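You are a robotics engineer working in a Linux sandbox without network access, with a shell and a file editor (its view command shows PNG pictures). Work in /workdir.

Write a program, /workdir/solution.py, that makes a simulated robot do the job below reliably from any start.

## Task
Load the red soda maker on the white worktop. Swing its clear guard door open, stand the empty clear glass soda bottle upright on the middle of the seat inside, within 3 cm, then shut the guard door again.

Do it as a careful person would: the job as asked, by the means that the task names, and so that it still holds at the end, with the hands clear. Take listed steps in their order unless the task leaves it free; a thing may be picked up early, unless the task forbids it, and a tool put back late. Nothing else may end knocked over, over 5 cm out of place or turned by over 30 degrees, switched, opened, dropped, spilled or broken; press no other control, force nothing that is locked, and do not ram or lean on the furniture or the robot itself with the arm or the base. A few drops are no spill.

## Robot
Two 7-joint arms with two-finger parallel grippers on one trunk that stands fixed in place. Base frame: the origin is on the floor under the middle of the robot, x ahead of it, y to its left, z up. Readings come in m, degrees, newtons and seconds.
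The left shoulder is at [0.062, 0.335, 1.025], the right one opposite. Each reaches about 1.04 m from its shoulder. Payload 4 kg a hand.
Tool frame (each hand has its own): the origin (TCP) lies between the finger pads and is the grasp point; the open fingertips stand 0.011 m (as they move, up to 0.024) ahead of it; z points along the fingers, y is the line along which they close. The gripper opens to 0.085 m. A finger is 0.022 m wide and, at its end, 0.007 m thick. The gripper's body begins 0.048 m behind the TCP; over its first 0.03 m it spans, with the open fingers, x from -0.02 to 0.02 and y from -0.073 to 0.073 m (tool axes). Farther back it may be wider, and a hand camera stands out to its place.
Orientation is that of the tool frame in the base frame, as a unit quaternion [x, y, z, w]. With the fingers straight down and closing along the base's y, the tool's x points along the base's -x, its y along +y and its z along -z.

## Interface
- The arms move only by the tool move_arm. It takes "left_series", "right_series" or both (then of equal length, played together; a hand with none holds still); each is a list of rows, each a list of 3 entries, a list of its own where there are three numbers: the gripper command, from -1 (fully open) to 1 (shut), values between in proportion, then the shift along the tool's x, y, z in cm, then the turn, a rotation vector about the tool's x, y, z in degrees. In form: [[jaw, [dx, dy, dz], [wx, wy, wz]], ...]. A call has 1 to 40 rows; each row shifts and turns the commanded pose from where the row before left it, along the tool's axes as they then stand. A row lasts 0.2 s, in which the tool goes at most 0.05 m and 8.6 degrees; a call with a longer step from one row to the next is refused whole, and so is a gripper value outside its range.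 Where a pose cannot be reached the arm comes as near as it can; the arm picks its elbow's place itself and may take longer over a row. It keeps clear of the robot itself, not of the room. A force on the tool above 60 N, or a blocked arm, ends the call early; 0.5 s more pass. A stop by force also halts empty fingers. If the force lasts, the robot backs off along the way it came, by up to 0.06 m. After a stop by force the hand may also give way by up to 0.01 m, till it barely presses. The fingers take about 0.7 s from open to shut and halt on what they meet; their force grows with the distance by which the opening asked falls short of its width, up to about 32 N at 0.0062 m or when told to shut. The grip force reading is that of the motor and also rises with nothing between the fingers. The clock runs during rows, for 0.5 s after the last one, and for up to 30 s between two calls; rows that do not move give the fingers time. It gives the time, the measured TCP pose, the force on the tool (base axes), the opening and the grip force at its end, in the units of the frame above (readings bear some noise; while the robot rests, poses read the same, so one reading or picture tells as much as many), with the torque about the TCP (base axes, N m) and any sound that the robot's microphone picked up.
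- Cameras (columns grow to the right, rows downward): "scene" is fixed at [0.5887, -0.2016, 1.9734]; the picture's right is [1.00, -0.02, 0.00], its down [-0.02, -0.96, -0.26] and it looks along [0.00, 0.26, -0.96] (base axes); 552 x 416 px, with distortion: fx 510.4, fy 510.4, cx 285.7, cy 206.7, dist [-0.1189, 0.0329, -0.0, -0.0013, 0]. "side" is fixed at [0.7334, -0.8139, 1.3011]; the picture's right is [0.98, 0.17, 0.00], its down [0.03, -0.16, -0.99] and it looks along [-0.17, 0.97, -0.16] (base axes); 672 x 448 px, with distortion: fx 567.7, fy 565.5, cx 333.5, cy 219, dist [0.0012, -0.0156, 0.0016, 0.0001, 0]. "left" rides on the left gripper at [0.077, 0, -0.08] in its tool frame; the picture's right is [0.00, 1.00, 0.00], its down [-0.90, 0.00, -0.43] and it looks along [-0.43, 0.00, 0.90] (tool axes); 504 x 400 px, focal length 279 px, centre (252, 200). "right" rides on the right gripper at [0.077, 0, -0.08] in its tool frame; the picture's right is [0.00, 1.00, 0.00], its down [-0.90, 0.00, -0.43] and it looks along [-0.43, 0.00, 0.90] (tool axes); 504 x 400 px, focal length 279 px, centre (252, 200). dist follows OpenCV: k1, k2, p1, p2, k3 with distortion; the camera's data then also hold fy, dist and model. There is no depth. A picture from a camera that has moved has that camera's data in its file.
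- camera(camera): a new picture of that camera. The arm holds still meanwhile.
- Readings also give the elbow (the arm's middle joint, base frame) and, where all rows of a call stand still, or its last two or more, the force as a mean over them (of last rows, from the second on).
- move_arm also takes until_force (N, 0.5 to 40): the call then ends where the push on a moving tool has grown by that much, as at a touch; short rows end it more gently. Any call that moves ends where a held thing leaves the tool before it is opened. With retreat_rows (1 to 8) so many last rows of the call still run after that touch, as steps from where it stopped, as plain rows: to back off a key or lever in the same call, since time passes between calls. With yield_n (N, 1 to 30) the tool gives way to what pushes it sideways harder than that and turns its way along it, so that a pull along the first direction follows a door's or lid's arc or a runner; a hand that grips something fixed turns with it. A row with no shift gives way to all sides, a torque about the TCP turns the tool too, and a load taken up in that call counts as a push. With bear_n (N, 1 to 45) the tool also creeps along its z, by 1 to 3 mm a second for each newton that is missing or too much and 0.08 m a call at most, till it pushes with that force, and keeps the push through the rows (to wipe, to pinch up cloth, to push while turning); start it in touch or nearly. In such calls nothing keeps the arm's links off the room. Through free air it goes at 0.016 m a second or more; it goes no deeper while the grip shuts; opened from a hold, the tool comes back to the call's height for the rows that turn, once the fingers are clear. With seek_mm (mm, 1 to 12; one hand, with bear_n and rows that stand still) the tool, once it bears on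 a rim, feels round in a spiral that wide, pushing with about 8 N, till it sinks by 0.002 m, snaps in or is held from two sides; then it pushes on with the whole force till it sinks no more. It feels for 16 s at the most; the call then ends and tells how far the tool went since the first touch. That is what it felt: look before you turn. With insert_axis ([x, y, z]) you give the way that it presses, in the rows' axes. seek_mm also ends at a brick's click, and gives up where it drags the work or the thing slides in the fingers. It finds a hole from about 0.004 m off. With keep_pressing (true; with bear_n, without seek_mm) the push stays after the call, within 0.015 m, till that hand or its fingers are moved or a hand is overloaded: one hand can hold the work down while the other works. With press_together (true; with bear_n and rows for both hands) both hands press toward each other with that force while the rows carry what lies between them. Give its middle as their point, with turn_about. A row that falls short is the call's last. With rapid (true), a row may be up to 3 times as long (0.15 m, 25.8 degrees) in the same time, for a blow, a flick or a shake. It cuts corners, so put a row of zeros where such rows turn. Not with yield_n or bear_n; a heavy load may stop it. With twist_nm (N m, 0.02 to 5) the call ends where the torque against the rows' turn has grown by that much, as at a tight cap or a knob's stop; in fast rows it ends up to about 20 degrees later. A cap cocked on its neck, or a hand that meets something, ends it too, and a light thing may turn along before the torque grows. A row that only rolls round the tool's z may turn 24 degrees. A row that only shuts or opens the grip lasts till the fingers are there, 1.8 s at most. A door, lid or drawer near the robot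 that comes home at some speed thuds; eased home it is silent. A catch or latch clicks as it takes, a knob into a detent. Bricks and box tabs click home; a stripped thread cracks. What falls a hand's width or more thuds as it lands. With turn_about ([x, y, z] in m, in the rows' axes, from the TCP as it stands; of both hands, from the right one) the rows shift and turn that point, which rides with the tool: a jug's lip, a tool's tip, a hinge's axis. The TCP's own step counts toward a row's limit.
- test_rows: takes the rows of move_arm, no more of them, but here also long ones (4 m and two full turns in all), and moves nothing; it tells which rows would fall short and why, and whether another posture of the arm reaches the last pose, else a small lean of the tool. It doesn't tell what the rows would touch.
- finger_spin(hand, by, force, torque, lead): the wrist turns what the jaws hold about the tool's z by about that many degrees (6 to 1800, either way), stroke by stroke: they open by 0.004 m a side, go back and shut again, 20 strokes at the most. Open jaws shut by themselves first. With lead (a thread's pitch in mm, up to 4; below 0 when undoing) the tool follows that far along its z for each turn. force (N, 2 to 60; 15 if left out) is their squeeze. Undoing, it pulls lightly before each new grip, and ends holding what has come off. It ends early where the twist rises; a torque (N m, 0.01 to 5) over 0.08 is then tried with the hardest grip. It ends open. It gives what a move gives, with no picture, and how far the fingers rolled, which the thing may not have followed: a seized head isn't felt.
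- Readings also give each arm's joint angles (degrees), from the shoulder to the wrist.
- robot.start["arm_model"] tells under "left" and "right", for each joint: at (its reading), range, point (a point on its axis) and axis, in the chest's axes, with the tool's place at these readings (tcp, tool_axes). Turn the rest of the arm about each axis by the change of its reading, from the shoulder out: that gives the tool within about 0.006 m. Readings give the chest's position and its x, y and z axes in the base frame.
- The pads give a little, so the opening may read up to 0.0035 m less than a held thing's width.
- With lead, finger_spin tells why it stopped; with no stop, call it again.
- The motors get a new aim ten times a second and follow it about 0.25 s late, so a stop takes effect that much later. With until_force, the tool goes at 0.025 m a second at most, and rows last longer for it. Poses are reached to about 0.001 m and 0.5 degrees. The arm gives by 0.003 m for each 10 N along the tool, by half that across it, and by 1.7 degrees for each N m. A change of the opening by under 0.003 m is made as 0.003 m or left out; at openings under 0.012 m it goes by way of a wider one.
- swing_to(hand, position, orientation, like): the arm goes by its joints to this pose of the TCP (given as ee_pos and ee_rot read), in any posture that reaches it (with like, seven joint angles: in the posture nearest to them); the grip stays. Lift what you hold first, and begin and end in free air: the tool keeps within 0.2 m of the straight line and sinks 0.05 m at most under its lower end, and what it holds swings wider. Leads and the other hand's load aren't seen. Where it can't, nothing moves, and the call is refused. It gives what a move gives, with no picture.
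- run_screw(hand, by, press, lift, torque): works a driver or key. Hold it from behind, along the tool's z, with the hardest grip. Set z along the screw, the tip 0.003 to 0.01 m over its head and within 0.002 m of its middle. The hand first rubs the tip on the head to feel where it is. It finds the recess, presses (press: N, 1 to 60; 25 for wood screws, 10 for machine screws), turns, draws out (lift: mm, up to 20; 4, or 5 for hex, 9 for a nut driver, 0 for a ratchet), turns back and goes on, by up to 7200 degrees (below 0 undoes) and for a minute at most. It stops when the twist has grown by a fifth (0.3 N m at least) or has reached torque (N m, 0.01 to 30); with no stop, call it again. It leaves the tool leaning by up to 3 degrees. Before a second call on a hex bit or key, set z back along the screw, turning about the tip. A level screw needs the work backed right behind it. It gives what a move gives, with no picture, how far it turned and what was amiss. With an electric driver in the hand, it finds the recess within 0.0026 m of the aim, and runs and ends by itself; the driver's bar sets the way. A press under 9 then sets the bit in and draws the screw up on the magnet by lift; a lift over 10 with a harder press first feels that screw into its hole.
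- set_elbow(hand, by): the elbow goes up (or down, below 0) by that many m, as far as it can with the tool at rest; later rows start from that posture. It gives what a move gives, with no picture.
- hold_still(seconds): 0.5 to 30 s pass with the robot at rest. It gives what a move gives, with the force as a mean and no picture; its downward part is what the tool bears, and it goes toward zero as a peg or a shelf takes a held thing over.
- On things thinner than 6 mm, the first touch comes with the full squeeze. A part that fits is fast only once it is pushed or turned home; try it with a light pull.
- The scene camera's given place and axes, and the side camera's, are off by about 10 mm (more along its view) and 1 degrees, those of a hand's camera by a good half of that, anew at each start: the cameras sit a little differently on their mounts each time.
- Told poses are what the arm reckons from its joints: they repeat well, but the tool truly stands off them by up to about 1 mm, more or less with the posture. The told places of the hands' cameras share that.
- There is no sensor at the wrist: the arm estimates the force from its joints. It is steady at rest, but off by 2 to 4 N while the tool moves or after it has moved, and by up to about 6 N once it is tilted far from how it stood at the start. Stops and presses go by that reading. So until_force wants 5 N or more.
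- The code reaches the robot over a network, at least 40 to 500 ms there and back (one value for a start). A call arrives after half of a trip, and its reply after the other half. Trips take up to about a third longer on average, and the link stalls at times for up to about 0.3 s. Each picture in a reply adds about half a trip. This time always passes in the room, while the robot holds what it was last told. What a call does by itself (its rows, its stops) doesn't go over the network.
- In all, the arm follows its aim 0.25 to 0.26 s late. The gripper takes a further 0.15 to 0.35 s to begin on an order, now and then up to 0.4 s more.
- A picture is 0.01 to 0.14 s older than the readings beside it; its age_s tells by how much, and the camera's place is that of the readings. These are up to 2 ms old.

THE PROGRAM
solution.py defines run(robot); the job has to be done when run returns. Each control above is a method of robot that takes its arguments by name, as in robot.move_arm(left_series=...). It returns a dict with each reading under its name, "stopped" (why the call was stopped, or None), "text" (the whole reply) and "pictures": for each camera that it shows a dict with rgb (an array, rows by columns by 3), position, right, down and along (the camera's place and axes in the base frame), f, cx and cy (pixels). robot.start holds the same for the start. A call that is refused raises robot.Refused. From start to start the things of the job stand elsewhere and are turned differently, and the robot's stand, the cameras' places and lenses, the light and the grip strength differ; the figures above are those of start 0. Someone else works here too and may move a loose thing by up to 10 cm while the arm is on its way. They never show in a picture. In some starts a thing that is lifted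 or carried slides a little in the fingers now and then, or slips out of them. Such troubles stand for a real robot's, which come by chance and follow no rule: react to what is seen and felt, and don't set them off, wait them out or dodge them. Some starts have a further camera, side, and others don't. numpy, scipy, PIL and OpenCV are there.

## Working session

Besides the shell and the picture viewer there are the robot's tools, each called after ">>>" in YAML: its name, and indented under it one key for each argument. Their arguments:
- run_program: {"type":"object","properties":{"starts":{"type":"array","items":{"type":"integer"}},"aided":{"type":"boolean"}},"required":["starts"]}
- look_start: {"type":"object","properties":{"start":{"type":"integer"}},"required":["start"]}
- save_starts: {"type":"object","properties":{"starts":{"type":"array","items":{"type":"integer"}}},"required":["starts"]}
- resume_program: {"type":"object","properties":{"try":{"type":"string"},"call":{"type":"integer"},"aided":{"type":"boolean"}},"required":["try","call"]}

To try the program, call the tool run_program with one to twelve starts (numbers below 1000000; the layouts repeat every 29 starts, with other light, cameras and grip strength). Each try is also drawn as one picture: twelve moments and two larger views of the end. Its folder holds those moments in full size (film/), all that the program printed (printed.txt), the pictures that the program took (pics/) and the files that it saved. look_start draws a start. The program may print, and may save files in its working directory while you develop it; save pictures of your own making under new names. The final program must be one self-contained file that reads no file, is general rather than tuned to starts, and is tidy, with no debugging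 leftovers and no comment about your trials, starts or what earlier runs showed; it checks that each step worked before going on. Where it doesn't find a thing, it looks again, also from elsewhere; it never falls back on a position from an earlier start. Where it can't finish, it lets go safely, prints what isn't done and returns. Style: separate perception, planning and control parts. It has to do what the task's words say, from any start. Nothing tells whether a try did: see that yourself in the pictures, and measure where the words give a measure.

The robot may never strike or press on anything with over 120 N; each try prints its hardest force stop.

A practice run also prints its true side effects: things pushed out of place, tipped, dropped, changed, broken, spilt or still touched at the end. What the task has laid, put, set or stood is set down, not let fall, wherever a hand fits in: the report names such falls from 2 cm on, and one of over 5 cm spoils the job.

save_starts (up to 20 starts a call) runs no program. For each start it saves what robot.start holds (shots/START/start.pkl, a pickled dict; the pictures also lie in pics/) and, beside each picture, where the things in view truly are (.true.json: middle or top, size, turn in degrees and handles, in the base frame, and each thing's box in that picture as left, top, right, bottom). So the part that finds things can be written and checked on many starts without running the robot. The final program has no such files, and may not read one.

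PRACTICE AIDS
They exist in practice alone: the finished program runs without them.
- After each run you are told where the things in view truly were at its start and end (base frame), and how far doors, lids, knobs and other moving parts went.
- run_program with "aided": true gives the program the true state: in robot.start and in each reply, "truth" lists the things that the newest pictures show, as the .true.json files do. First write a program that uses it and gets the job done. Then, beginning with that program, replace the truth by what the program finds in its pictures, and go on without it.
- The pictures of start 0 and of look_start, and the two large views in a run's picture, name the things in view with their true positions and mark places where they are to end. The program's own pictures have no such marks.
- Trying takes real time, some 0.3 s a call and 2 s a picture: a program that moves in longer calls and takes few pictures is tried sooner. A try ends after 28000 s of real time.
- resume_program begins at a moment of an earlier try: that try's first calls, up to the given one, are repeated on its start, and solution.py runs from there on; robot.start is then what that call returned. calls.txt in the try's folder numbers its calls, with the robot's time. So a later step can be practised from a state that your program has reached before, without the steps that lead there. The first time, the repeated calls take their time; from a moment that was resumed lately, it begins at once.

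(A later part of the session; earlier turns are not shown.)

```bash
cd /workdir/dev; cat p3_planning.py
```

```text
# ------------------------------------------------------------------ planning

WIDE_GAP, NARROW_GAP, RELEASE_GAP, HANDLE_GAP = 0.085, 0.048, 0.043, 0.032
NECK_GRIP_HEIGHT = 0.238
NECK_AHEAD = 0.014        # the knuckles are wider than the cabin, so the neck goes near the fingertips
HANDLE_AHEAD = 0.008
DOOR_OPEN, DOOR_OPEN_ENOUGH = 105 * DEGREE, 92 * DEGREE
DOORWAY = np.array([-0.150, -0.0025, 0.0])
SEAT_SPOT = np.array([-0.015, -0.0025, SEAT_HEIGHT])
SILL_CLEARANCE, TUBE_CLEARANCE = 0.012, 0.005


@dataclass(frozen=True)
class Block:
    """An upright box, with its sides grown by a radius, to be cleared by a margin."""
    frame: Pose
    half: np.ndarray
    radius: float
    margin: float

    def distance(self, points):
        over = np.abs(self.frame.inward(points)) - self.half
        x, y, z = over[..., 0], over[..., 1], over[..., 2]
        flat = np.hypot(np.maximum(x, 0), np.maximum(y, 0)) + np.minimum(np.maximum(x, y), 0) - self.radius
        return np.hypot(np.maximum(flat, 0), np.maximum(z, 0)) + np.minimum(np.maximum(flat, z), 0) - self.margin


def boxes(frame, solids):
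    return [Block(frame @ BASE.moved(np.add(lo, hi) / 2), np.subtract(hi, lo) / 2, 0.0, margin)
            for lo, hi, margin in solids]


def cylinder(foot, radius, height, margin):
    return Block(BASE.moved(foot + height / 2 * UP), height / 2 * UP, radius, margin)


def clearances(blocks, centres, radii):
    """For each set of spheres, its least distance from each block."""
    return np.stack([(block.distance(centres) - radii).min(-1) for block in blocks], -1)


def room_blocks(scene):
    cabin = [(lo, hi, 0.0) for lo, hi, _ in CABIN_BOXES]
    glasses = [cylinder(scene.maker.outward(g.foot), g.radius, g.height, 0.005) for g in scene.glasses]
    return boxes(scene.maker, (*FITTINGS, *cabin)) + glasses


def door_blocks(scene, angle):
    return boxes(scene.maker @ door_frame(angle), DOOR_SOLIDS)


def bottle_blocks(scene, foot):
    if foot is None:
        return []
    return [cylinder(scene.maker.outward(foot), radius, height, 0.0)
            for radius, height in ((BOTTLE_RADIUS, 0.19), (0.026, 0.212), (NECK_RADIUS - 0.002, BOTTLE_HEIGHT))]


def transit_blocks(scene):
    return room_blocks(scene) + door_blocks(scene, scene.door) + boxes(scene.maker, [LOOSE_THINGS_LAYER])


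def glassware_clearance(blocks, feet, radius):
    """Least distance from the blocks of a bottle or glass that stands or hangs with its foot at these places."""
    centres = np.asarray(feet)[..., None, :] + np.outer((0.05, 0.10, 0.155), UP)
    return clearances(blocks, centres, radius).min(-1)


def sweep_clearance(scene, feet, radius, angles):
    """Least distance of glassware from the door on its way through these angles."""
    blocks = [block for angle in angles for block in door_blocks(scene, angle)]
    return glassware_clearance(blocks, scene.maker.outward(feet), radius)


def tool_pose(point, yaw, pitch, ahead=0.0):
    """The hand, camera on top, dipped by the pitch and with the point so far ahead of its TCP."""
    c, s = np.cos(pitch), np.sin(pitch)
    return Pose(np.asarray(point), about_z(yaw) @ [[s, 0, c], [0, -1, 0], [c, 0, -s]]).backed(ahead)


def interpolate(poses, step, turn):
    """The poses with more between them, none farther from the last than step and turn."""
    dense = [poses[0]]
    for a, b in zip(poses, poses[1:]):
        spin = Rotation.from_matrix(a.rot.T @ b.rot).as_rotvec()
        parts = np.linspace(0, 1, 1 + int(np.ceil(max(norm(b.pos - a.pos) / step, norm(spin) / turn, 1))))[1:]
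        dense += [Pose(a.pos + part * (b.pos - a.pos), a.rot @ turned)
                  for part, turned in zip(parts, Rotation.from_rotvec(np.outer(parts, spin)).as_matrix())]
    return dense


@dataclass(frozen=True)
class Leg:
    """A stretch of the tool's way, with the opening of the fingers and what it must not touch."""
    poses: list
    gap: float
    blocks: list

    def hand_clearances(self):
        spheres = hand_spheres(self.gap)
        centres = np.array([pose.outward(spheres[:, :3]) for pose in interpolate(self.poses, 0.02, 8 * DEGREE)])
        return clearances(self.blocks, centres, spheres[:, 3]).min(0)


@dataclass(frozen=True)
class DoorMove:
    """Take the handle and swing the door; the bar turns between the pads on the way."""
    end: float
    first_yaw: float
    last_yaw: float
    pitch: float

    def legs(self, scene):
        count = 2 + int(abs(self.end - scene.door) / (5 * DEGREE))
        angles, yaws = np.linspace((scene.door, self.first_yaw), (self.end, self.last_yaw), count).T
        arc = [scene.maker @ tool_pose(door_frame(angle).outward(HANDLE), yaw, self.pitch, HANDLE_AHEAD)
               for angle, yaw in zip(angles, yaws)]
        blocks = room_blocks(scene) + bottle_blocks(scene, scene.bottle)
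        return (Leg([arc[0].backed(0.13, 0.01), arc[0].backed(0.055), arc[0]], HANDLE_GAP,
                    blocks + door_blocks(scene, scene.door)[:1]),
                Leg(arc, 0.01, blocks),
                Leg([arc[-1], arc[-1].backed(0.055), arc[-1].backed(0.11, 0.015)], HANDLE_GAP,
                    blocks + door_blocks(scene, self.end)[:1]))


@dataclass(frozen=True)
class BottleMove:
    """Take the bottle by its neck and carry it low to the goal, by way of the given foot places."""
    way: tuple
    goal: np.ndarray
    first_yaw: float
    last_yaw: float
    pitch: float
    gap: float

    def holding(self, scene, foot, yaw):
        return scene.maker @ tool_pose(foot + NECK_GRIP_HEIGHT * UP, yaw, self.pitch, NECK_AHEAD)

    def legs(self, scene):
        grip = self.holding(scene, scene.bottle, self.first_yaw)
        feet = np.array([[*scene.bottle[:2], self.way[0][2]], *self.way])
        gone = np.cumsum([0, *norm(np.diff(feet, axis=0)) + 1e-6])
        yaws = np.interp(gone, gone[[0, -1]], (self.first_yaw, self.last_yaw))
        carry = [self.holding(scene, foot, yaw) for foot, yaw in zip(feet, yaws)]
        down = self.holding(scene, self.goal, self.last_yaw)
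        lower = [down]
        if self.goal[2] > 0:
            lower = [down.moved(scene.maker.rot @ by) for by in (
                (DOORWAY[0] - self.goal[0], 0, SILL_CLEARANCE), (-0.025, 0, SILL_CLEARANCE),
                (-0.015, 0, TUBE_CLEARANCE), (0, 0, TUBE_CLEARANCE), (0, 0, 0))]
        blocks = room_blocks(scene) + door_blocks(scene, scene.door)
        away = 0.19 if self.goal[2] > 0 else 0.09
        return (Leg([grip.backed(0.10, 0.08), grip.backed(0.025, 0.045), grip], self.gap,
                    blocks + bottle_blocks(scene, scene.bottle)),
                Leg([grip, *carry], 2 * NECK_RADIUS, blocks),
                Leg([carry[-1], *lower], 2 * NECK_RADIUS, blocks),
                Leg([down, down.backed(0.05), down.backed(away, 0.05)], RELEASE_GAP, blocks))


@dataclass(frozen=True)
class Stay:
    """Wait at one pose."""
    pose: Pose

    def legs(self, scene):
        return (Leg([self.pose], WIDE_GAP, transit_blocks(scene)),)


def worktop_grid(step, inset):
    axes = [np.arange(lo + inset, hi - inset, step) for lo, hi in WORKTOP_AREA.T]
    return np.array([(x, y, 0.0) for x, y in product(*axes)])


def carrying_blocks(scene):
    body = ((-0.075, -0.075, 0.0), (0.077, 0.075, 0.56), 0.0)
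    glasses = [cylinder(scene.maker.outward(g.foot), g.radius, g.height, 0.0) for g in scene.glasses]
    return boxes(scene.maker, (body, *FITTINGS[1:])) + door_blocks(scene, scene.door) + glasses


def bottle_way(scene, end):
    """The foot places by which the bottle gets round the other things to the end, or None."""
    start, blocks = scene.bottle * (1, 1, 0), carrying_blocks(scene)
    vias = np.vstack([(start + end) / 2, worktop_grid(0.02, 0.03)])
    tracks = np.concatenate([np.linspace(start, vias, 16), np.linspace(vias, end, 16)])
    spare = glassware_clearance(blocks, scene.maker.outward(tracks), BOTTLE_RADIUS)
    cost = norm(vias - start) + norm(vias - end) + 30 * np.maximum(0.035 - spare, 0).mean(0)
    cost[spare.min(0) < min(0.008, spare[0, 0] - 0.001)] = np.inf
    return (vias[np.argmin(cost)], end) if np.isfinite(cost.min()) else None


def bottle_moves(scene, end, goal, last_yaws):
    """Ways to carry the bottle: round the glasses if there is room, else over them."""
    way, heights = bottle_way(scene, end), (0.012, 0.03)
    if scene.bottle[2] > 0:
        way, heights = (end,), (SEAT_HEIGHT + TUBE_CLEARANCE,)
    elif way is None:
        way, heights = (end,), (max([g.height for g in scene.glasses], default=0) + 0.02,)
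    for height, first, last, pitch, gap in product(
            heights, range(-75, 76, 15), last_yaws, (10, 16), (WIDE_GAP, NARROW_GAP)):
        cost = 20 * height + 0.004 * abs(first - last) + 0.05 * (pitch - 10) + 40 * (WIDE_GAP - gap)
        yield cost, BottleMove(tuple(foot + height * UP for foot in way), goal,
                               first * DEGREE, last * DEGREE, pitch * DEGREE, gap)


def loading_moves(scene):
    return bottle_moves(scene, DOORWAY, SEAT_SPOT, (0,))


def clearing_moves(scene):
    """Ways to stand the bottle on a free spot, away from the door's swing and the worktop's edges."""
    spots = worktop_grid(0.02, 0.09)
    spare = np.minimum(sweep_clearance(scene, spots, BOTTLE_RADIUS, np.linspace(0, DOOR_OPEN, 15)),
                       glassware_clearance(carrying_blocks(scene), scene.maker.outward(spots), BOTTLE_RADIUS))
    cost = 10 * np.maximum(0.06 - spare, 0) + norm(spots - DOORWAY) + 0.3 * norm(spots - scene.bottle) + spots[:, 1]
    spot = spots[np.argmin(cost)]
    return bottle_moves(scene, spot, spot, (-30, 0, 30))


def door_moves(scene, end):
    """Ways to swing the door, with the hand never too far from square to it."""
    def yaws(angle):
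        return [slant * DEGREE - angle for slant in range(-40, 71, 10)]

    for first, last, pitch in product(yaws(scene.door), yaws(end), (25, 35)):
        slant = max(abs(first + scene.door), abs(last + end))
        if max(abs(first), abs(last), abs(first - last)) < 75 * DEGREE:
            cost = slant + 0.5 * abs(first - last) + 0.03 * (pitch - 25)
            yield cost, DoorMove(end, first, last, pitch * DEGREE)


def resting_moves(scene, hand):
    """Poses near the shoulder, out of the other arm's way, from which the camera sees the work."""
    side = 1 if hand == "left" else -1
    for x, y, z in product((0.33, 0.25, 0.40), (0.36, 0.28, 0.44), (1.40, 1.47)):
        point = np.array([x, side * y, z])
        way = scene.maker.outward((-0.15, 0, 0)) - point
        cost = 10 * norm(point - (0.33, side * 0.36, 1.40))
        yield cost, Stay(tool_pose(point, np.arctan2(way[1], way[0]), 20 * DEGREE))


class Kinematics:
    """One arm's joints and links; all methods take many postures at once."""
    LINKS = np.array([(1, 3, 0.45, 0.050), (1, 3, 0.62, 0.050), (1, 3, 0.80, 0.050), (1, 3, 1.00, 0.062),
                      (3, 5, 0.25, 0.050), (3, 5, 0.50, 0.048), (3, 5, 0.75, 0.048), (3, 5, 1.00, 0.060)])

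    def __init__(self, start, hand):
        model = start["arm_model"][hand]
        chest = Pose(np.array(start["chest position"]), np.array(start["chest axes"]).T)
        self.zero, self.limits = np.radians(model["at"]), np.radians(model["range"]).T
        self.points = chest.outward([*model["point"], model["tcp"]])
        axes = np.array(model["axis"]) @ chest.rot.T
        self.axes = axes / norm(axes)[:, None]
        self.skews = np.array([np.cross(np.eye(3), axis) for axis in self.axes])
        self.tool = Rotation.from_matrix(chest.rot @ np.array(model["tool_axes"]).T).as_matrix()
        self.pedestal = cylinder(self.points[1] - 0.28 * UP, 0.055, 0.34, 0.02)

    def forward(self, q):
        """The joints' places with the TCP last, the joints' axes, and the tool's axes."""
        angles = (q - self.zero)[:, :, None, None]
        turns = np.eye(3) + np.sin(angles) * self.skews + (1 - np.cos(angles)) * (self.skews @ self.skews)
        rot, places, axes = np.tile(np.eye(3), (len(q), 1, 1)), [np.tile(self.points[0], (len(q), 1))], []
        for i, link in enumerate(np.diff(self.points, axis=0)):
            axes.append(rot @ self.axes[i])
            rot = rot @ turns[:, i]
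            places.append(places[-1] + rot @ link)
        return np.stack(places, 1), np.stack(axes, 1), rot @ self.tool

    def pose(self, q):
        places, _, rot = self.forward(q[None])
        return Pose(places[0, -1], rot[0])

    def solve(self, q, pose, steps, damping):
        """Postures that reach the pose with the least motion, what they miss it by, and their dexterity."""
        for _ in range(steps):
            places, axes, rot = self.forward(q)
            spin = Rotation.from_matrix(pose.rot @ rot.transpose(0, 2, 1)).as_rotvec()
            error = np.hstack([pose.pos - places[:, -1], spin])
            jacobian = np.concatenate([np.cross(axes, places[:, -1:] - places[:, :-1]), axes], 2)
            gram = jacobian.transpose(0, 2, 1) @ jacobian
            step = (jacobian @ np.linalg.solve(gram + damping ** 2 * np.eye(6), error[..., None]))[..., 0]
            q = q + step / np.maximum(1, 2 * np.abs(step).max(1, keepdims=True))
        return q, norm(error), np.sqrt(np.abs(np.linalg.eigvalsh(gram)[:, 0]))

    def slack(self, q):
        return np.minimum(q - self.limits[0], self.limits[1] - q).min(-1)

    def postures(self, pose, rng):
        """Distinct postures that reach the pose."""
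        q, miss, _ = self.solve(rng.uniform(*self.limits, (300, 7)), pose, 25, 0.03)
        q = (q + np.pi) % (2 * np.pi) - np.pi
        q = q[(miss < 2e-3) & (self.slack(q) > 8 * DEGREE)]
        return q[np.unique(np.round(q / (20 * DEGREE)), axis=0, return_index=True)[1]]

    def link_spheres(self, q):
        places = self.forward(q)[0]
        a, b = places[:, self.LINKS[:, 0].astype(int)], places[:, self.LINKS[:, 1].astype(int)]
        return a + self.LINKS[:, 2:3] * (b - a), self.LINKS[:, 3]

    def spheres(self, q, gap):
        places, _, rot = self.forward(q)
        (centres, radii), hand = self.link_spheres(q), hand_spheres(gap)
        hand_centres = places[:, -1:] + hand[:, :3] @ rot.transpose(0, 2, 1)
        return np.hstack([centres, hand_centres]), np.concatenate([radii, hand[:, 3]])

    def clearance(self, q, gap, blocks):
        """Least distance of the whole arm from the blocks and from itself."""
        centres, radii = self.spheres(q, gap)
        folded = norm(centres[:, :3, None] - centres[:, None, 8:]) - radii[:3, None] - radii[8:] - 0.02
        return np.minimum(clearances([*blocks, self.pedestal], centres, radii).min(-1), folded.min((1, 2)))

    def blocks(self, q):
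        """The arm as an obstacle for the other one."""
        centres, radii = self.spheres(q[None], WIDE_GAP)
        spheres = [*zip(centres[0, radii > 0.035], radii[radii > 0.035]), (self.pose(q).backed(0.03).pos, 0.075)]
        return [self.pedestal] + [cylinder(centre - radius * UP, radius, 2 * radius, 0.03) for centre, radius in spheres]


@dataclass(frozen=True)
class Plan:
    cost: float
    hand: str
    move: object
    posture: np.ndarray


class Planner:
    """Chooses arm, posture and way; its postures are those that the arms now have."""
    TOUCH = -0.003

    def __init__(self, start):
        self.arms = {hand: Kinematics(start, hand) for hand in HANDS}
        self.rng = np.random.default_rng(0)

    def robot_blocks(self, hand, postures):
        other = HANDS[1 - HANDS.index(hand)]
        return boxes(BASE, TRUNK_SOLIDS) + self.arms[other].blocks(postures[other])

    def hand_cost(self, legs):
        spare = np.concatenate([leg.hand_clearances() for leg in legs])
        return np.inf if spare.min() < self.TOUCH else np.sum(np.maximum(1 - spare / 0.025, 0) ** 2)

    def arm_costs(self, hand, q, legs, robot):
        """What it costs to follow the legs from each of these postures."""
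        arm, strain = self.arms[hand], np.zeros(len(q))
        for leg in legs:
            poses = interpolate(leg.poses, 0.03, 8 * DEGREE)
            track, miss, dexterity = [], [], []
            for pose in poses:
                q, missed, dexterous = arm.solve(q, pose, 3, 0.005)
                track.append(q), miss.append(missed), dexterity.append(dexterous)
            track = np.concatenate(track)
            room = clearances(leg.blocks, *arm.link_spheres(track)).min(-1)
            shares = (room / 0.05, arm.clearance(track, leg.gap, robot) / 0.04,
                      (arm.slack(track) - 5 * DEGREE) / (20 * DEGREE),
                      (np.concatenate(dexterity) - 0.02) / 0.08, (np.abs(track[:, 5]) + 15 * DEGREE) / (40 * DEGREE))
            shares = np.reshape(shares, (len(shares), len(poses), -1)).min(1)
            strain = np.maximum(strain, 4 * np.sum(np.maximum(1 - shares, 0) ** 2, 0))
            strain[(shares.min(0) < 0) | (np.max(miss, 0) > 3e-3)] = np.inf
        return strain

    def plans(self, scene, moves, postures, hands=HANDS):
        """Workable plans among the moves, the best first."""
        rated = [(cost + self.hand_cost(legs), move, legs) for cost, move in moves for legs in [move.legs(scene)]]
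        plans = []
        for cost, move, legs in sorted(rated, key=lambda entry: entry[0]):
            if cost + 0.7 >= min([plan.cost for plan in plans], default=np.inf):
                break
            for hand in hands:
                q = self.arms[hand].postures(legs[0].poses[0], self.rng)
                if len(q):
                    costs = cost + self.arm_costs(hand, q, legs, self.robot_blocks(hand, postures))
                    costs += 0.35 * norm(q - postures[hand])
                    plans += [Plan(costs[i], hand, move, q[i]) for i in np.argsort(costs)[:3] if np.isfinite(costs[i])]
        return sorted(plans, key=lambda plan: plan.cost)

    def transit(self, hand, goal, blocks, postures):
        """Postures between which the arm gets to the goal in straight joint motions, or None."""
        arm, start = self.arms[hand], postures[hand]
        blocks = blocks + self.robot_blocks(hand, postures)
        ends = arm.clearance(np.array([start, goal]), WIDE_GAP, blocks) - 0.004
        best, best_length = None, np.inf
        for spread, count in ((0, 1), (0.15, 40), (0.3, 40), (0.6, 120), (1.0, 200), (0.2, 40), (0.1, 40)):
            if best is not None and (best_length < 1.05 * norm(goal - start)):
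                break
            middle = (start + goal) / 2 if best is None else 0.7 * best + 0.15 * (start + goal)
            vias = middle + spread * self.rng.normal(size=(count, 7))
            vias = np.clip(vias, arm.limits[0] + 5 * DEGREE, arm.limits[1] - 5 * DEGREE)
            tracks = np.concatenate([np.linspace(start, vias, 16), np.linspace(vias, goal, 16)])
            wanted = np.minimum(ends[0] + 0.03 * norm(tracks - start), ends[1] + 0.03 * norm(tracks - goal))
            spare = arm.clearance(tracks.reshape(-1, 7), WIDE_GAP, blocks).reshape(wanted.shape)
            lengths = norm(vias - start) + norm(vias - goal)
            lengths[np.any(spare < np.minimum(wanted, 0.025), 0)] = np.inf
            if lengths.min() < best_length:
                best, best_length = vias[np.argmin(lengths)], lengths.min()
        return None if best is None else [start, best, goal]
```

```bash
cd /workdir/dev; cat p4_control.py p5_job.py d_truth.py d_log.py
```

```text
# ------------------------------------------------------------------ control

class Body:
    """The robot's controls, with the latest readings."""
    MAX_ROWS = 40
    STILL = [0.0, 0.0, 0.0]

    def __init__(self, robot):
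        self.robot, self.reading = robot, robot.start
        self.jaws = {hand: self.jaw_for(self.gap(hand)) for hand in HANDS}
        self.clicked = False

    @staticmethod
    def jaw_for(gap):
        return float(np.clip(1 - 2 * gap / WIDE_GAP, -1, 1))

    def gap(self, hand):
        return self.reading[f"{hand}_finger_gap"]

    def pose(self, hand):
        turn = Rotation.from_quat(self.reading[f"{hand}_ee_rot"])
        return Pose(np.array(self.reading[f"{hand}_ee_pos"]), turn.as_matrix())

    def postures(self):
        return {hand: np.radians(self.reading[f"{hand}_joint angles"]) for hand in HANDS}

    def grips(self, hand, width):
        return self.jaws[hand] == 1 and abs(self.gap(hand) - width) < 0.004

    def view(self, camera, picture=None):
        picture = picture or self.robot.camera(camera=camera)["pictures"][camera]
        return View(camera, picture, self.gap(camera) if camera in HANDS else None)

    def start_views(self):
        return [self.view(camera, picture) for camera, picture in self.robot.start["pictures"].items()]

    def views(self):
        return [self.view(camera) for camera in self.robot.start["pictures"]]

    def command(self, control, **arguments):
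        try:
            self.reading = getattr(self.robot, control)(**arguments)
        except self.robot.Refused as refusal:
            raise Trouble(f"the robot refused a move ({refusal})") from None
        self.clicked |= "click" in str(self.reading.get("heard"))

    def rows(self, hand, poses):
        return [[self.jaws[hand], (100 * step.pos).tolist(), Rotation.from_matrix(step.rot).as_rotvec(True).tolist()]
                for a, b in zip(poses, poses[1:]) for step in [a.inverse() @ b]]

    def can_follow(self, hand, poses):
        reply = self.robot.test_rows(**{f"{hand}_series": self.rows(hand, [self.pose(hand), *poses])})
        return f"{hand} hand would fall short" not in reply

    def feel_along(self, hand, poses, speed, force=None):
        """Move through the poses; tells whether the hand got to the last without being stopped."""
        rows = self.rows(hand, interpolate([self.pose(hand), *poses], 0.2 * speed, 6 * DEGREE))
        guard = {"until_force": force} if force else {}
        for first in range(0, len(rows), self.MAX_ROWS):
            self.command("move_arm", **{f"{hand}_series": rows[first:first + self.MAX_ROWS]}, **guard)
            if self.reading["stopped"]:
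                return False
            if any(key.startswith(f"{hand} hand out of reach") for key in self.reading):
                raise Trouble(f"the {hand} arm fell short")
        return True

    def follow(self, hand, poses, speed=0.08, force=None):
        if not self.feel_along(hand, poses, speed, force):
            raise Trouble(f"the {hand} arm was stopped ({self.reading['stopped']})")

    def set_gap(self, hand, gap):
        self.jaws[hand] = self.jaw_for(gap)
        self.command("move_arm", **{f"{hand}_series": [[self.jaws[hand], self.STILL, self.STILL]] * 3})

    def swing(self, hand, arm, route):
        """Go through the postures in pieces so short that the robot's own way cannot stray from them."""
        for a, b in zip(route, route[1:]):
            for q in np.linspace(a, b, 1 + int(np.ceil(np.abs(b - a).max() / (45 * DEGREE))))[1:]:
                pose = arm.pose(q)
                self.command("swing_to", hand=hand, position=pose.pos.tolist(),
                             orientation=Rotation.from_matrix(pose.rot).as_quat().tolist(), like=np.degrees(q).tolist())
                if self.reading["stopped"]:
                    raise Trouble(f"the {hand} arm was stopped ({self.reading['stopped']})")


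# ------------------------------------------------------------------ the job

class Job:
    """Looks, does the next step that is still to be done, and looks again."""
    ROUNDS = 14
    HANDLE_WIDTH, NECK_WIDTH = 0.010, 2 * NECK_RADIUS
    DOOR_SHUT = 2 * DEGREE
    SEATED_WITHIN = 0.025

    def __init__(self, robot):
        self.body, self.sight, self.planner = Body(robot), Sight(), Planner(robot.start)
        self.rests = {}
        self.busy = None

    @property
    def scene(self):
        return self.sight.scene

    def run(self):
        self.find_maker()
        for _ in range(self.ROUNDS):
            try:
                self.park()
                self.survey()
                step = self.next_step()
                if step is None:
                    return
                step()
            except Trouble as trouble:
                print(f"Trying again: {trouble}.")
                self.withdraw()
        raise Trouble("too many tries")

    def next_step(self):
        if self.bottle_seated():
            return self.shut_door if self.scene.door > self.DOOR_SHUT else None
        if self.scene.door > DOOR_OPEN_ENOUGH:
            return self.load_bottle
        return self.clear_bottle if self.bottle_in_swing(DOOR_OPEN, 0.02) else self.open_door

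    def bottle_seated(self):
        return self.scene.bottle is not None and norm(self.scene.bottle - SEAT_HEIGHT * UP) < self.SEATED_WITHIN

    def bottle_in_swing(self, end, margin):
        angles = np.linspace(self.scene.door, end, 22)
        return sweep_clearance(self.scene, self.scene.bottle, BOTTLE_RADIUS, angles) < margin

    # Looking

    def find_maker(self):
        self.sight.find_maker(self.body.start_views())

    def survey(self):
        self.sight.survey(self.body.views())

    def look_closely(self, hand):
        self.sight.track([self.body.view(hand)])

    # Getting about

    def travel(self, hand, posture):
        route = self.planner.transit(hand, posture, transit_blocks(self.scene), self.body.postures())
        if route is None:
            raise Trouble(f"the {hand} arm has no free way")
        self.body.swing(hand, self.planner.arms[hand], route)

    def begin(self, moves, hands=HANDS):
        """Bring an arm to the start of the best move that it can follow to the end."""
        for plan in self.planner.plans(self.scene, moves, self.body.postures(), hands)[:8]:
            legs = plan.move.legs(self.scene)
            print("DEV plan", plan.hand, np.round(np.degrees(plan.posture)), round(plan.cost, 2), {k: np.round(v, 3).tolist() for k, v in plan.move.__dict__.items() if k != "pose"})
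            try:
                self.travel(plan.hand, plan.posture)
            except Trouble as trouble:
                print("DEV", trouble)
                continue
            self.busy = plan.hand
            if self.body.can_follow(plan.hand, [pose for leg in legs for pose in leg.poses]):
                return plan.hand, plan.move
            print("DEV cannot follow")
            self.park()
        raise Trouble("no arm finds a way")

    def park(self):
        """Have both arms wait out of the way, with their cameras on the work."""
        if self.busy in self.rests:
            self.body.set_gap(self.busy, WIDE_GAP)
            self.travel(self.busy, self.rests[self.busy])
        for hand in HANDS:
            if hand not in self.rests:
                self.rise(hand)
                self.busy = None
                self.begin(resting_moves(self.scene, hand), [hand])
                self.rests[hand] = self.body.postures()[hand]
        self.busy = None

    def rise(self, hand):
        """Lift the hand over the glassware."""
        here = self.body.pose(hand)
        lift = self.scene.maker.pos[2] + BOTTLE_HEIGHT + 0.08 - here.pos[2]
        if lift > 0.01:
            self.body.follow(hand, [here.moved(lift * UP)])

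    def withdraw(self):
        """Set down what the busy hand holds, let go and draw back."""
        hand = self.busy
        if hand is None:
            return
        if self.body.grips(hand, self.NECK_WIDTH):
            self.body.feel_along(hand, [self.body.pose(hand).moved(-0.3 * UP)], 0.015, 10)
        if self.body.jaws[hand] == 1:
            self.body.set_gap(hand, max(self.body.gap(hand) + 0.008, HANDLE_GAP))
        here = self.body.pose(hand)
        depth = self.scene.maker.inward(here.pos)[0] - DOORWAY[0]
        self.body.feel_along(hand, [here.backed(0.04 + max(depth, 0))], 0.05)
        self.rise(hand)

    # The door

    def open_door(self):
        self.swing_door(DOOR_OPEN)

    def shut_door(self):
        self.swing_door(0.0)

    def swing_door(self, end):
        hand, move = self.begin(door_moves(self.scene, end))
        self.look_closely(hand)
        self.body.set_gap(hand, HANDLE_GAP)
        self.body.follow(hand, move.legs(self.scene)[0].poses[1:2])
        self.look_closely(hand)
        self.body.follow(hand, move.legs(self.scene)[0].poses[2:], 0.025, 10)
        self.body.set_gap(hand, 0.0)
        if not self.body.grips(hand, self.HANDLE_WIDTH):
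            raise Trouble("the fingers missed the handle")
        _, swing, leave = move.legs(self.scene)
        self.sight.track(self.body.views())
        if end > 0 and self.bottle_in_swing(end, 0.01):
            raise Trouble("the bottle stands in the door's way")
        self.body.clicked = False
        self.body.follow(hand, swing.poses[:3], 0.03)
        self.body.follow(hand, swing.poses[3:-2], 0.06)
        self.body.follow(hand, swing.poses[-2:], 0.02)
        if not self.body.grips(hand, self.HANDLE_WIDTH):
            raise Trouble("the handle slipped from the fingers")
        if end == 0 and not self.body.clicked:
            self.body.feel_along(hand, [swing.poses[-1].moved(0.015 * self.scene.maker.rot[:, 0])], 0.008, 40)
        self.sight.expect(door=end)
        self.body.set_gap(hand, HANDLE_GAP)
        self.body.follow(hand, leave.poses[1:], 0.06)
        self.look_closely(hand)

    # The bottle

    def clear_bottle(self):
        self.move_bottle(clearing_moves(self.scene))

    def load_bottle(self):
        self.move_bottle(loading_moves(self.scene))

    def move_bottle(self, moves):
        planned = self.scene.bottle
        hand, move = self.begin(moves)
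        self.body.set_gap(hand, move.gap)
        for stop, speed, force in ((1, 0.08, None), (2, 0.025, 10)):
            self.sight.track(self.body.views())
            if norm(self.scene.bottle - planned) > 0.015:
                raise Trouble("the bottle has been moved")
            self.body.follow(hand, [move.legs(self.scene)[0].poses[stop]], speed, force)
        self.sight.mouth_in_hand(self.body.view(hand))
        self.body.set_gap(hand, 0.0)
        if not self.body.grips(hand, self.NECK_WIDTH):
            raise Trouble("the fingers missed the bottle's neck")
        self.sight.mouth_in_hand(self.body.view(hand))
        _, carry, lower, leave = move.legs(self.scene)
        self.body.follow(hand, carry.poses[1:], 0.06)
        self.sight.mouth_in_hand(self.body.view(hand))
        for pose in lower.poses[1:-1]:
            self.body.follow(hand, [pose], 0.025, 10)
            self.sight.mouth_in_hand(self.body.view(hand))
        self.body.feel_along(hand, [lower.poses[-1].moved(-0.001 * UP)], 0.01, 10)
        self.sight.mouth_in_hand(self.body.view(hand))
        self.body.set_gap(hand, RELEASE_GAP)
        self.sight.expect(bottle=move.goal)
        self.body.follow(hand, leave.poses[1:2], 0.04)
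        self.look_closely(hand)
        self.body.follow(hand, leave.poses[2:])
        self.look_closely(hand)


def run(robot):
    job = Job(robot)
    try:
        job.run()
    except Trouble as trouble:
        print(f"Not done: {trouble}.")

class View:
    def __init__(self,name,picture,gap): self.name=name
class Sight:
    def __init__(s): s.scene=None
    def read(s):
        t=TRUTH
        if 'soda maker cabin' in t:
            c=t['soda maker cabin']; m=Pose(np.array(c['top'])-[0,0,.02],about_z(np.radians(c['yaw']+90)))
        else: m=Pose(np.array(t['soda maker guard door']['pivot'])+[.087,-.075,-.022],np.eye(3))
        G=tuple(Glass(m.inward(v['centre'])*[1,1,0],v['size'][0]/2,v['size'][2]) for k,v in t.items() if 'wine glass' in k)
        b=m.inward(t['soda bottle']['centre']); b[2]=.02 if b[0]>-.07 and abs(b[1])<.06 else 0
        s.scene=Scene(m,np.radians(t['soda maker guard door']['now']),b,G)
    def find_maker(s,v): s.read()
    def survey(s,v): s.read()
    def track(s,v): s.read()
    def expect(s,**k): s.scene=replace(s.scene,**k)
    def mouth_in_hand(s,v): pass


import pickle as _pickle, time as _time
TRUTH = {}
class _Logged:
    def __init__(s, robot):
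        s.r = robot; s.start = robot.start; s.Refused = robot.Refused; s.last = robot.start; s.n = 0
        s.f = open('log.pkl', 'wb'); s.note(robot.start)
        for c, p in robot.start.get('pictures', {}).items(): s.keep(c, p)
    def note(s, r):
        if isinstance(r.get('truth'), list):
            for t in r['truth']: TRUTH[t['name']] = t
    def keep(s, c, p):
        _pickle.dump((s.n, c, p, {k: v for k, v in s.last.items() if k not in ('pictures', 'truth', 'text')}, dict(TRUTH)), s.f); s.f.flush()
    def __getattr__(s, name):
        def call(**k):
            s.n += 1
            r = getattr(s.r, name)(**k); s.note(r)
            if name == 'camera': s.keep(k['camera'], r['pictures'][k['camera']])
            elif name != 'test_rows':
                s.last = r; h = k.get('hand') or ('left' if 'left_series' in k else 'right')
                extra = [(a, b) for a, b in r.items() if not a.startswith(('left_', 'right_', 'chest', 'truth', 'text', 'time', 'stopped', 'pictures')) and 'joints allow' not in a]
                b = [t for t in (r.get('truth') or []) if isinstance(t, dict) and t['name'] == 'soda bottle']; extra += [(t['centre'], t['tilt']) for t in b]
                dq = np.round(np.abs(np.subtract(r[h + '_joint angles'], k['like'])).max(), 1) if 'like' in k else ''
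                print('#', s.n, name[:5], h[0], 't%.0f' % r['time'], r[h + '_ee_pos'], np.round(r[h + '_joint angles']).astype(int).tolist(), dq, 'F', r[h + '_wrist_force'], 'gap', r[h + '_finger_gap'], r['stopped'] or '', extra or '', file=s.g, flush=True)
            return r
        return call
    g = open('moves.txt', 'w')
_run = run
def run(robot):
    t = _time.process_time(); _run(_Logged(robot)); print('DEV cpu', round(_time.process_time() - t))
```

```bash
cd /workdir/dev; cat common.py geo.py tload.py t1.py t2.py tplan.py slides.py p2_vision.py; ls ../runs ../runs/009*; ls ../shots/0 ../shots/0/pics
```

```text
import pickle,json,glob,numpy as np,cv2
def load(i):
    s=pickle.load(open(f'/workdir/shots/{i}/start.pkl','rb'))
    things={}
    for f in glob.glob(f'/workdir/shots/{i}/pics/*.true.json'):
        for o in json.load(open(f))['things']: things[o['name']]=o
    return s,things
def montage(ims,cols,path,labels=None):
    h=max(i.shape[0] for i in ims); w=max(i.shape[1] for i in ims)
    rows=(len(ims)+cols-1)//cols
    M=np.zeros((rows*h,cols*w,3),np.uint8)
    for k,im in enumerate(ims):
        im=np.ascontiguousarray(im).copy()
        if im.ndim==2: im=np.dstack([im]*3)
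        if labels: cv2.putText(im,str(labels[k]),(5,20),0,0.7,(255,255,0),2)
        M[k//cols*h:k//cols*h+im.shape[0],k%cols*w:k%cols*w+im.shape[1]]=im
    cv2.imwrite(path,M[...,::-1])
def truth_frame(t):
    if 'soda maker cabin' in t:
        c=t['soda maker cabin']; a=np.radians(c['yaw']+90)
        return np.array(c['top'])-[0,0,.02],a
    return np.array(t['soda maker guard door']['pivot'])+[.087,-.075,-.022],0.
from common import *
from scipy.spatial.transform import Rotation as Rot
def proj(p,X,m=np.zeros(6)):
    R=np.array([p['right'],p['down'],p['along']]); c=(np.asarray(X)-p['position'])@R.T
    c=Rot.from_rotvec(m[3:]).apply(c-m[:3])
    u=c[...,:2]/c[...,2:]
    if 'dist' in p:
        k1,k2,p1,p2,k3=p['dist']; x,y=u[...,0],u[...,1]; r2=x*x+y*y; f=1+k1*r2+k2*r2**2+k3*r2**3
        u=np.stack([x*f+2*p1*x*y+p2*(r2+2*x*x),y*f+p1*(r2+2*y*y)+2*p2*x*y],-1)
    return u*[p['f'],p.get('fy',p['f'])]+[p['cx'],p['cy']]
def crop(im,x0,y0,x1,y1,k,gamma=0.7,grid=20):
    c=cv2.resize(im[y0:y1,x0:x1],None,fx=k,fy=k,interpolation=cv2.INTER_CUBIC)
    c=(255*(c/255.)**gamma).astype(np.uint8)
    if grid:
        for x in range(-(-x0//grid)*grid,x1,grid):
            X=int((x-x0+.5)*k); cv2.line(c,(X,0),(X,8),(0,255,0)); cv2.putText(c,str(x),(X-10,20),0,.35,(0,255,0))
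        for y in range(-(-y0//grid)*grid,y1,grid):
            Y=int((y-y0+.5)*k); cv2.line(c,(0,Y),(8,Y),(0,255,0)); cv2.putText(c,str(y),(10,Y+4),0,.35,(0,255,0))
    return c
def logs(run):
    L=[]
    for f in glob.glob(f'/workdir/runs/{run}*/log_*.pkl'): L+=pickle.load(open(f,'rb'))
    return {(n,c):(p,l) for n,c,p,l in L}
def back(p,uv,axis,val,o=(0.915,0,0)):
    d=np.array(p['right'])*(uv[0]-p['cx'])/p['f']+np.array(p['down'])*(uv[1]-p['cy'])/p['f']+p['along']
    c=np.array(p['position'])-o
    return c+d*(val-c[axis])/d[axis]
def runlog(folder):
    out=[]
    with open(folder+'/log.pkl','rb') as f:
        while True:
            try: out.append(pickle.load(f))
            except EOFError: return out
import sys,time,os
from geo import *
for f in ('p0_head','p1_shapes','p2a','p2b','p2c'):
    if os.path.exists(f+'.py'): exec(open(f+'.py').read())
np.set_printoptions(precision=3,suppress=True,linewidth=200)
def mkview(c,p,l):
    if c in HANDS: v=View(c,p,Pose(np.array(l[c+'_ee_pos']),Rot.from_quat(l[c+'_ee_rot']).as_matrix()),l[c+'_finger_gap'])
    else: v=View(c,p)
    return v
def true_maker(t):
    if 'soda maker cabin' in t or abs(t['soda maker guard door']['pivot'][1])<.3:
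        o,a=truth_frame(t); return Pose(o,about_z(a))
    return Pose(np.array([.6825,.6825,.91]),about_z(np.pi/4))
def batches(folder):
    out=[]; last=None
    for n,c,p,l,t in runlog(folder):
        if l['time']!=last: out.append([]); last=l['time']
        v=mkview(c,p,l); v.n=n; v.truth=t; v.reading=l; out[-1].append(v)
    return out
exec(open('tload.py').read())
for i in range(29):
    s,t=load(i); m=true_maker(t); V=[mkview(c,p,s) for c,p in s['pictures'].items()]
    for sub in (V,[v for v in V if v.name!='side']):
        t0=time.time(); print(i,end=' ')
        import io,contextlib; b=io.StringIO()
        with contextlib.redirect_stdout(b): x,y,a=locate_maker(sub)
        print(b.getvalue()[17:-1],np.round((np.array([x,y])-m.pos[:2])*1000),round(np.degrees(a-np.arctan2(m.rot[1,0],m.rot[0,0])),1),'%.1fs'%(time.time()-t0),end='  |  ')
    print()
exec(open('tload.py').read())
import io,contextlib
def err(F,m,t):
    M=F.maker; d=m.inward(M.pos)*1000; a=np.degrees(np.arctan2(*(m.rot.T@M.rot)[[1,0],0])); td=t['soda maker guard door']['now']
    h=m.inward((M@door_frame(F.door)).outward(HANDLE))-door_frame(np.radians(td)).outward(HANDLE)
    return d,a,np.degrees(F.door)-td,h*1000
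for f in sorted(glob.glob('/workdir/runs/'+sys.argv[1])):
    B=batches(f)[:40]; m=true_maker(B[0][0].truth)
    with contextlib.redirect_stdout(io.StringIO()): F=MakerFit([v.name for v in B[0]],*locate_maker(B[0]))
    print(f); last=0
    for b in B[1:]:
        t=b[0].truth; td=t['soda maker guard door']['now']
        if any(v.name in HANDS and v.reading[v.name+'_gripper_force']>5 for v in b) and len(b)==1: continue
        if abs(td-last)>5: F.reset_door(np.radians(td+1.5)); last=td
        t0=time.time(); n=F.update(b); d,a,dd,h=err(F,m,t); s=''
        if len(b)>1 and all(v.tool is None or v.tool.pos[0]<.4 for v in b):
            A=np.arange(0,112,1.5); sc=F.door_scores(b,np.radians(A)); s=f'door {A[sc.argmax()]}/{td} {sc.max():.1f} next {sc[abs(A-A[sc.argmax()])>10].max():.1f}'
        if len(sys.argv)>2 or s or (len(b)==1 and b[0].gap<.04): print('  ',b[0].n,''.join(v.name[:2] for v in b),int(n),np.round(d,1),round(a,2),'door',round(dd,1),np.round(h,1),s,'%.1fs'%(time.time()-t0))
import sys,time
from common import *
for f in ('p0_head','p1_shapes','p3_planning'): exec(open(f+'.py').read())
np.set_printoptions(precision=3,suppress=True,linewidth=200)
def scene_of(t):
    o,a=truth_frame(t); m=Pose(o,about_z(a))
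    G=tuple(Glass(m.inward(v['centre'])*[1,1,0],v['size'][0]/2,v['size'][2]) for k,v in t.items() if 'wine glass' in k)
    return Scene(m,0.,m.inward(t['soda bottle']['centre'])*[1,1,0],G)
def show(name,P,sc,plans,q,t0):
    for k,p in enumerate(plans):
        tr=P.transit(p.hand,p.posture,transit_blocks(sc),q)
        if tr is not None: break
    else: print('  ',name,'NO PLAN',len(plans)); return None
    m=p.move
    d={k:(round(np.degrees(v)) if 'yaw' in k or k in('pitch','end') else v if k in('gap','way') else None) for k,v in m.__dict__.items() if k not in ('pose','goal')}
    print('  ',name,k,'%.2f'%p.cost,p.hand,np.round(np.degrees(p.posture)).astype(int),'via' if norm(tr[1]-(tr[0]+tr[2])/2)>.01 else '',*d.values(),'%.1fs'%(time.time()-t0))
    return p
for i in map(int,sys.argv[1:]):
    s,t=load(i); sc=scene_of(t); P=Planner(s); q={h:np.radians(s[h+'_joint angles']) for h in HANDS}
    print(i,sc.bottle)
    for h in HANDS:
        t0=time.time(); p=show('rest',P,sc,P.plans(sc,resting_moves(sc,h),q,[h]),q,t0)
        if p: q[h]=p.posture
    if sweep_clearance(sc,sc.bottle,BOTTLE_RADIUS,np.linspace(0,DOOR_OPEN,22))<.02:
        t0=time.time(); p=show('clear',P,sc,P.plans(sc,clearing_moves(sc),q),q,t0)
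        if p: sc=replace(sc,bottle=p.move.goal)
    t0=time.time(); show('open',P,sc,P.plans(sc,door_moves(sc,DOOR_OPEN),q),q,t0); sc=replace(sc,door=DOOR_OPEN)
    t0=time.time(); show('load',P,sc,P.plans(sc,loading_moves(sc),q),q,t0); sc=replace(sc,bottle=SEAT_SPOT)
    t0=time.time(); show('shut',P,sc,P.plans(sc,door_moves(sc,0),q),q,t0)
from geo import *
import sys
np.set_printoptions(precision=1,suppress=True,linewidth=200)
for f in sorted(glob.glob('/workdir/runs/'+sys.argv[1])):
    print(f[14:],end=': ')
    for n,c,p,l,t in runlog(f):
        if c in('left','right') and .028<l[c+'_finger_gap']<.039 and l[c+'_gripper_force']>5:
            b=t['soda bottle']; print(f"[{(l[c+'_ee_pos'][2]-b['centre'][2]-.1154)*1000:.0f} t{b['tilt']} g{l[c+'_finger_gap']*1000:.1f} f{l[c+'_gripper_force']:.0f}]",end='')
    print()

# ---------------------------------------------------------------- perception

@dataclass(frozen=True)
class Camera:
    """A pinhole camera; the pose's axes are the picture's right, down and along."""
    pose: Pose
    focal: np.ndarray
    centre: np.ndarray

    def project(self, points):
        local = self.pose.inward(points)
        return local[..., :2] / np.maximum(local[..., 2:], 1e-3) * self.focal + self.centre

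    def rays(self, pixels):
        flat = (pixels - self.centre) / self.focal
        return np.concatenate([flat, np.ones_like(flat[..., :1])], -1) @ self.pose.rot.T

    def remounted(self, error):
        return replace(self, pose=self.pose @ Pose(error[:3], Rotation.from_rotvec(error[3:]).as_matrix()))


class View:
    """One undistorted picture, with the hand that carried the camera, if any."""

    def __init__(self, name, picture, tool=None, gap=None):
        self.name, self.tool, self.gap = name, tool, gap
        focal = np.array([picture["f"], picture.get("fy", picture["f"])])
        centre = np.array([picture["cx"], picture["cy"]]) - 0.5
        axes = Rotation.from_matrix(np.array([picture[k] for k in ("right", "down", "along")]).T)
        self.told = Camera(Pose(np.array(picture["position"]), axes.as_matrix()), focal, centre)
        rgb = np.ascontiguousarray(picture["rgb"])
        if picture.get("dist") is not None:
            matrix = np.array([[focal[0], 0, centre[0]], [0, focal[1], centre[1]], [0, 0, 1]])
            rgb = cv2.undistort(rgb, matrix, np.array(picture["dist"], float))
        self.rgb = rgb.astype(np.float32)
        self.size = np.array(rgb.shape[1::-1])
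        self.grey = cv2.GaussianBlur(self.rgb[..., 1], (0, 0), 0.7)

    def shows(self, pixels, margin=2):
        return np.all((pixels >= margin) & (pixels <= self.size - 1 - margin), -1)


def sample(image, pixels):
    return ndimage.map_coordinates(image, [pixels[..., 1], pixels[..., 0]], order=1, mode="nearest")


def cast(camera, pixels, solids):
    """Shade and depth of the nearest box behind each pixel; empty space counts as light."""
    rays = camera.rays(pixels)
    shade, depth = np.full(len(rays), LIGHT), np.full(len(rays), np.inf)
    for pose, boxes in solids:
        start, local = pose.inward(camera.pose.pos), rays @ pose.rot + 1e-12
        for lo, hi, box_shade in boxes:
            a, b = (lo - start) / local, (hi - start) / local
            enter, leave = np.minimum(a, b).max(1), np.maximum(a, b).min(1)
            hit = (enter < leave) & (enter > 0) & (enter < depth)
            shade[hit], depth[hit] = box_shade, enter[hit]
    return shade, depth


def box_edges(boxes, spacing):
    """Points along the edges of boxes, and the direction of the edge at each."""
    points, directions = [], []
    for lo, hi, shade in boxes:
        lo, size = np.array(lo), np.subtract(hi, lo)
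        for axis in np.flatnonzero((size > 1.5 * spacing) & (shade != UNKNOWN)):
            count = int(size[axis] / spacing)
            for corner in ((0, 0, 0), (0, 0, 1), (0, 1, 0), (0, 1, 1)):
                part = np.tile(np.roll(corner, axis), (count, 1)).astype(float)
                part[:, axis] = (np.arange(count) + 0.5) / count
                points.append(lo + part * size)
                directions.append(np.tile(np.eye(3)[axis], (count, 1)))
    return np.vstack(points), np.vstack(directions)


def visible_edges(view, camera, solids, index, spacing):
    """Edge points of one solid that part dark from light: local points, pixels, normals to the light."""
    pose, boxes = solids[index]
    local, directions = box_edges(boxes, spacing)
    pixels = camera.project(pose.outward(local))
    keep = view.shows(pixels, 4)
    local, directions, pixels = local[keep], directions[keep], pixels[keep]
    along = camera.project(pose.outward(local + 1e-3 * directions)) - pixels
    normals = along[:, ::-1] * [1, -1] / (norm(along)[:, None] + 1e-12)
    ahead, ahead_depth = cast(camera, pixels + 0.1 * normals, solids)
    behind, behind_depth = cast(camera, pixels - 0.1 * normals, solids)
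    depth = camera.pose.inward(pose.outward(local))[:, 2]
    keep = (ahead * behind < 0) & (np.minimum(ahead_depth, behind_depth) > depth - 0.006)
    return local[keep], pixels[keep], (normals * ahead[:, None])[keep]


def edge_offsets(view, pixels, normals, reach):
    """Offset along each normal to the likeliest step from dark to light, and that step's contrast."""
    steps = np.arange(-reach - 1.0, reach + 1.01, 0.5)
    profile = sample(view.grey, pixels[:, None] + steps[:, None] * normals[:, None])
    rise = profile[:, 2:] - profile[:, :-2]
    contrast = (rise / (profile[:, 2:] + profile[:, :-2] + 40))[:, 1:-1]
    steps, before, here, after = steps[2:-2], rise[:, :-2], rise[:, 1:-1], rise[:, 2:]
    contrast = np.where((here >= before) & (here > after), contrast, 0)
    best = np.argmax(np.minimum(contrast, 0.15) * np.exp(-0.7 * (steps / reach) ** 2), 1)
    before, here, after, contrast = (a[np.arange(len(best)), best] for a in (before, here, after, contrast))
    shift = 0.25 * (after - before) / np.maximum(2 * here - before - after, 1e-6)
    return steps[best] + np.clip(shift, -0.5, 0.5), contrast

../runs:
003_start3
004_start0
005_start13
006_start13
007_start13
008_start0
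008_start3
009_start28
009_start34
009_start35
009_start38
009_start41
009_start45
009_start46
009_start48
009_start51
009_start54
010_start41
011_start28
012_start46
013_start41
014_start46

../runs/009_start28:
calls.txt
film
film.png
log.pkl
moves.txt
pics
printed.txt
solution.py

../runs/009_start34:
calls.txt
film
film.png
log.pkl
moves.txt
pics
printed.txt
solution.py

../runs/009_start35:
calls.txt
film
film.png
log.pkl
moves.txt
pics
printed.txt
solution.py

../runs/009_start38:
calls.txt
film
film.png
log.pkl
moves.txt
pics
printed.txt
solution.py

../runs/009_start41:
calls.txt
film
film.png
log.pkl
moves.txt
pics
printed.txt
solution.py

../runs/009_start45:
calls.txt
film
film.png
log.pkl
moves.txt
pics
printed.txt
solution.py

../runs/009_start46:
calls.txt
film
film.png
log.pkl
moves.txt
pics
printed.txt
solution.py

../runs/009_start48:
calls.txt
film
film.png
log.pkl
moves.txt
pics
printed.txt
solution.py

../runs/009_start51:
calls.txt
film
film.png
log.pkl
moves.txt
pics
printed.txt
solution.py

../runs/009_start54:
calls.txt
film
film.png
log.pkl
moves.txt
pics
printed.txt
solution.py
../shots/0:
pics
start.pkl

../shots/0/pics:
000_left.json
000_left.png
000_left.true.json
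000_right.json
000_right.png
000_right.true.json
000_scene.json
000_scene.png
000_scene.true.json
000_side.json
000_side.png
000_side.true.json
```

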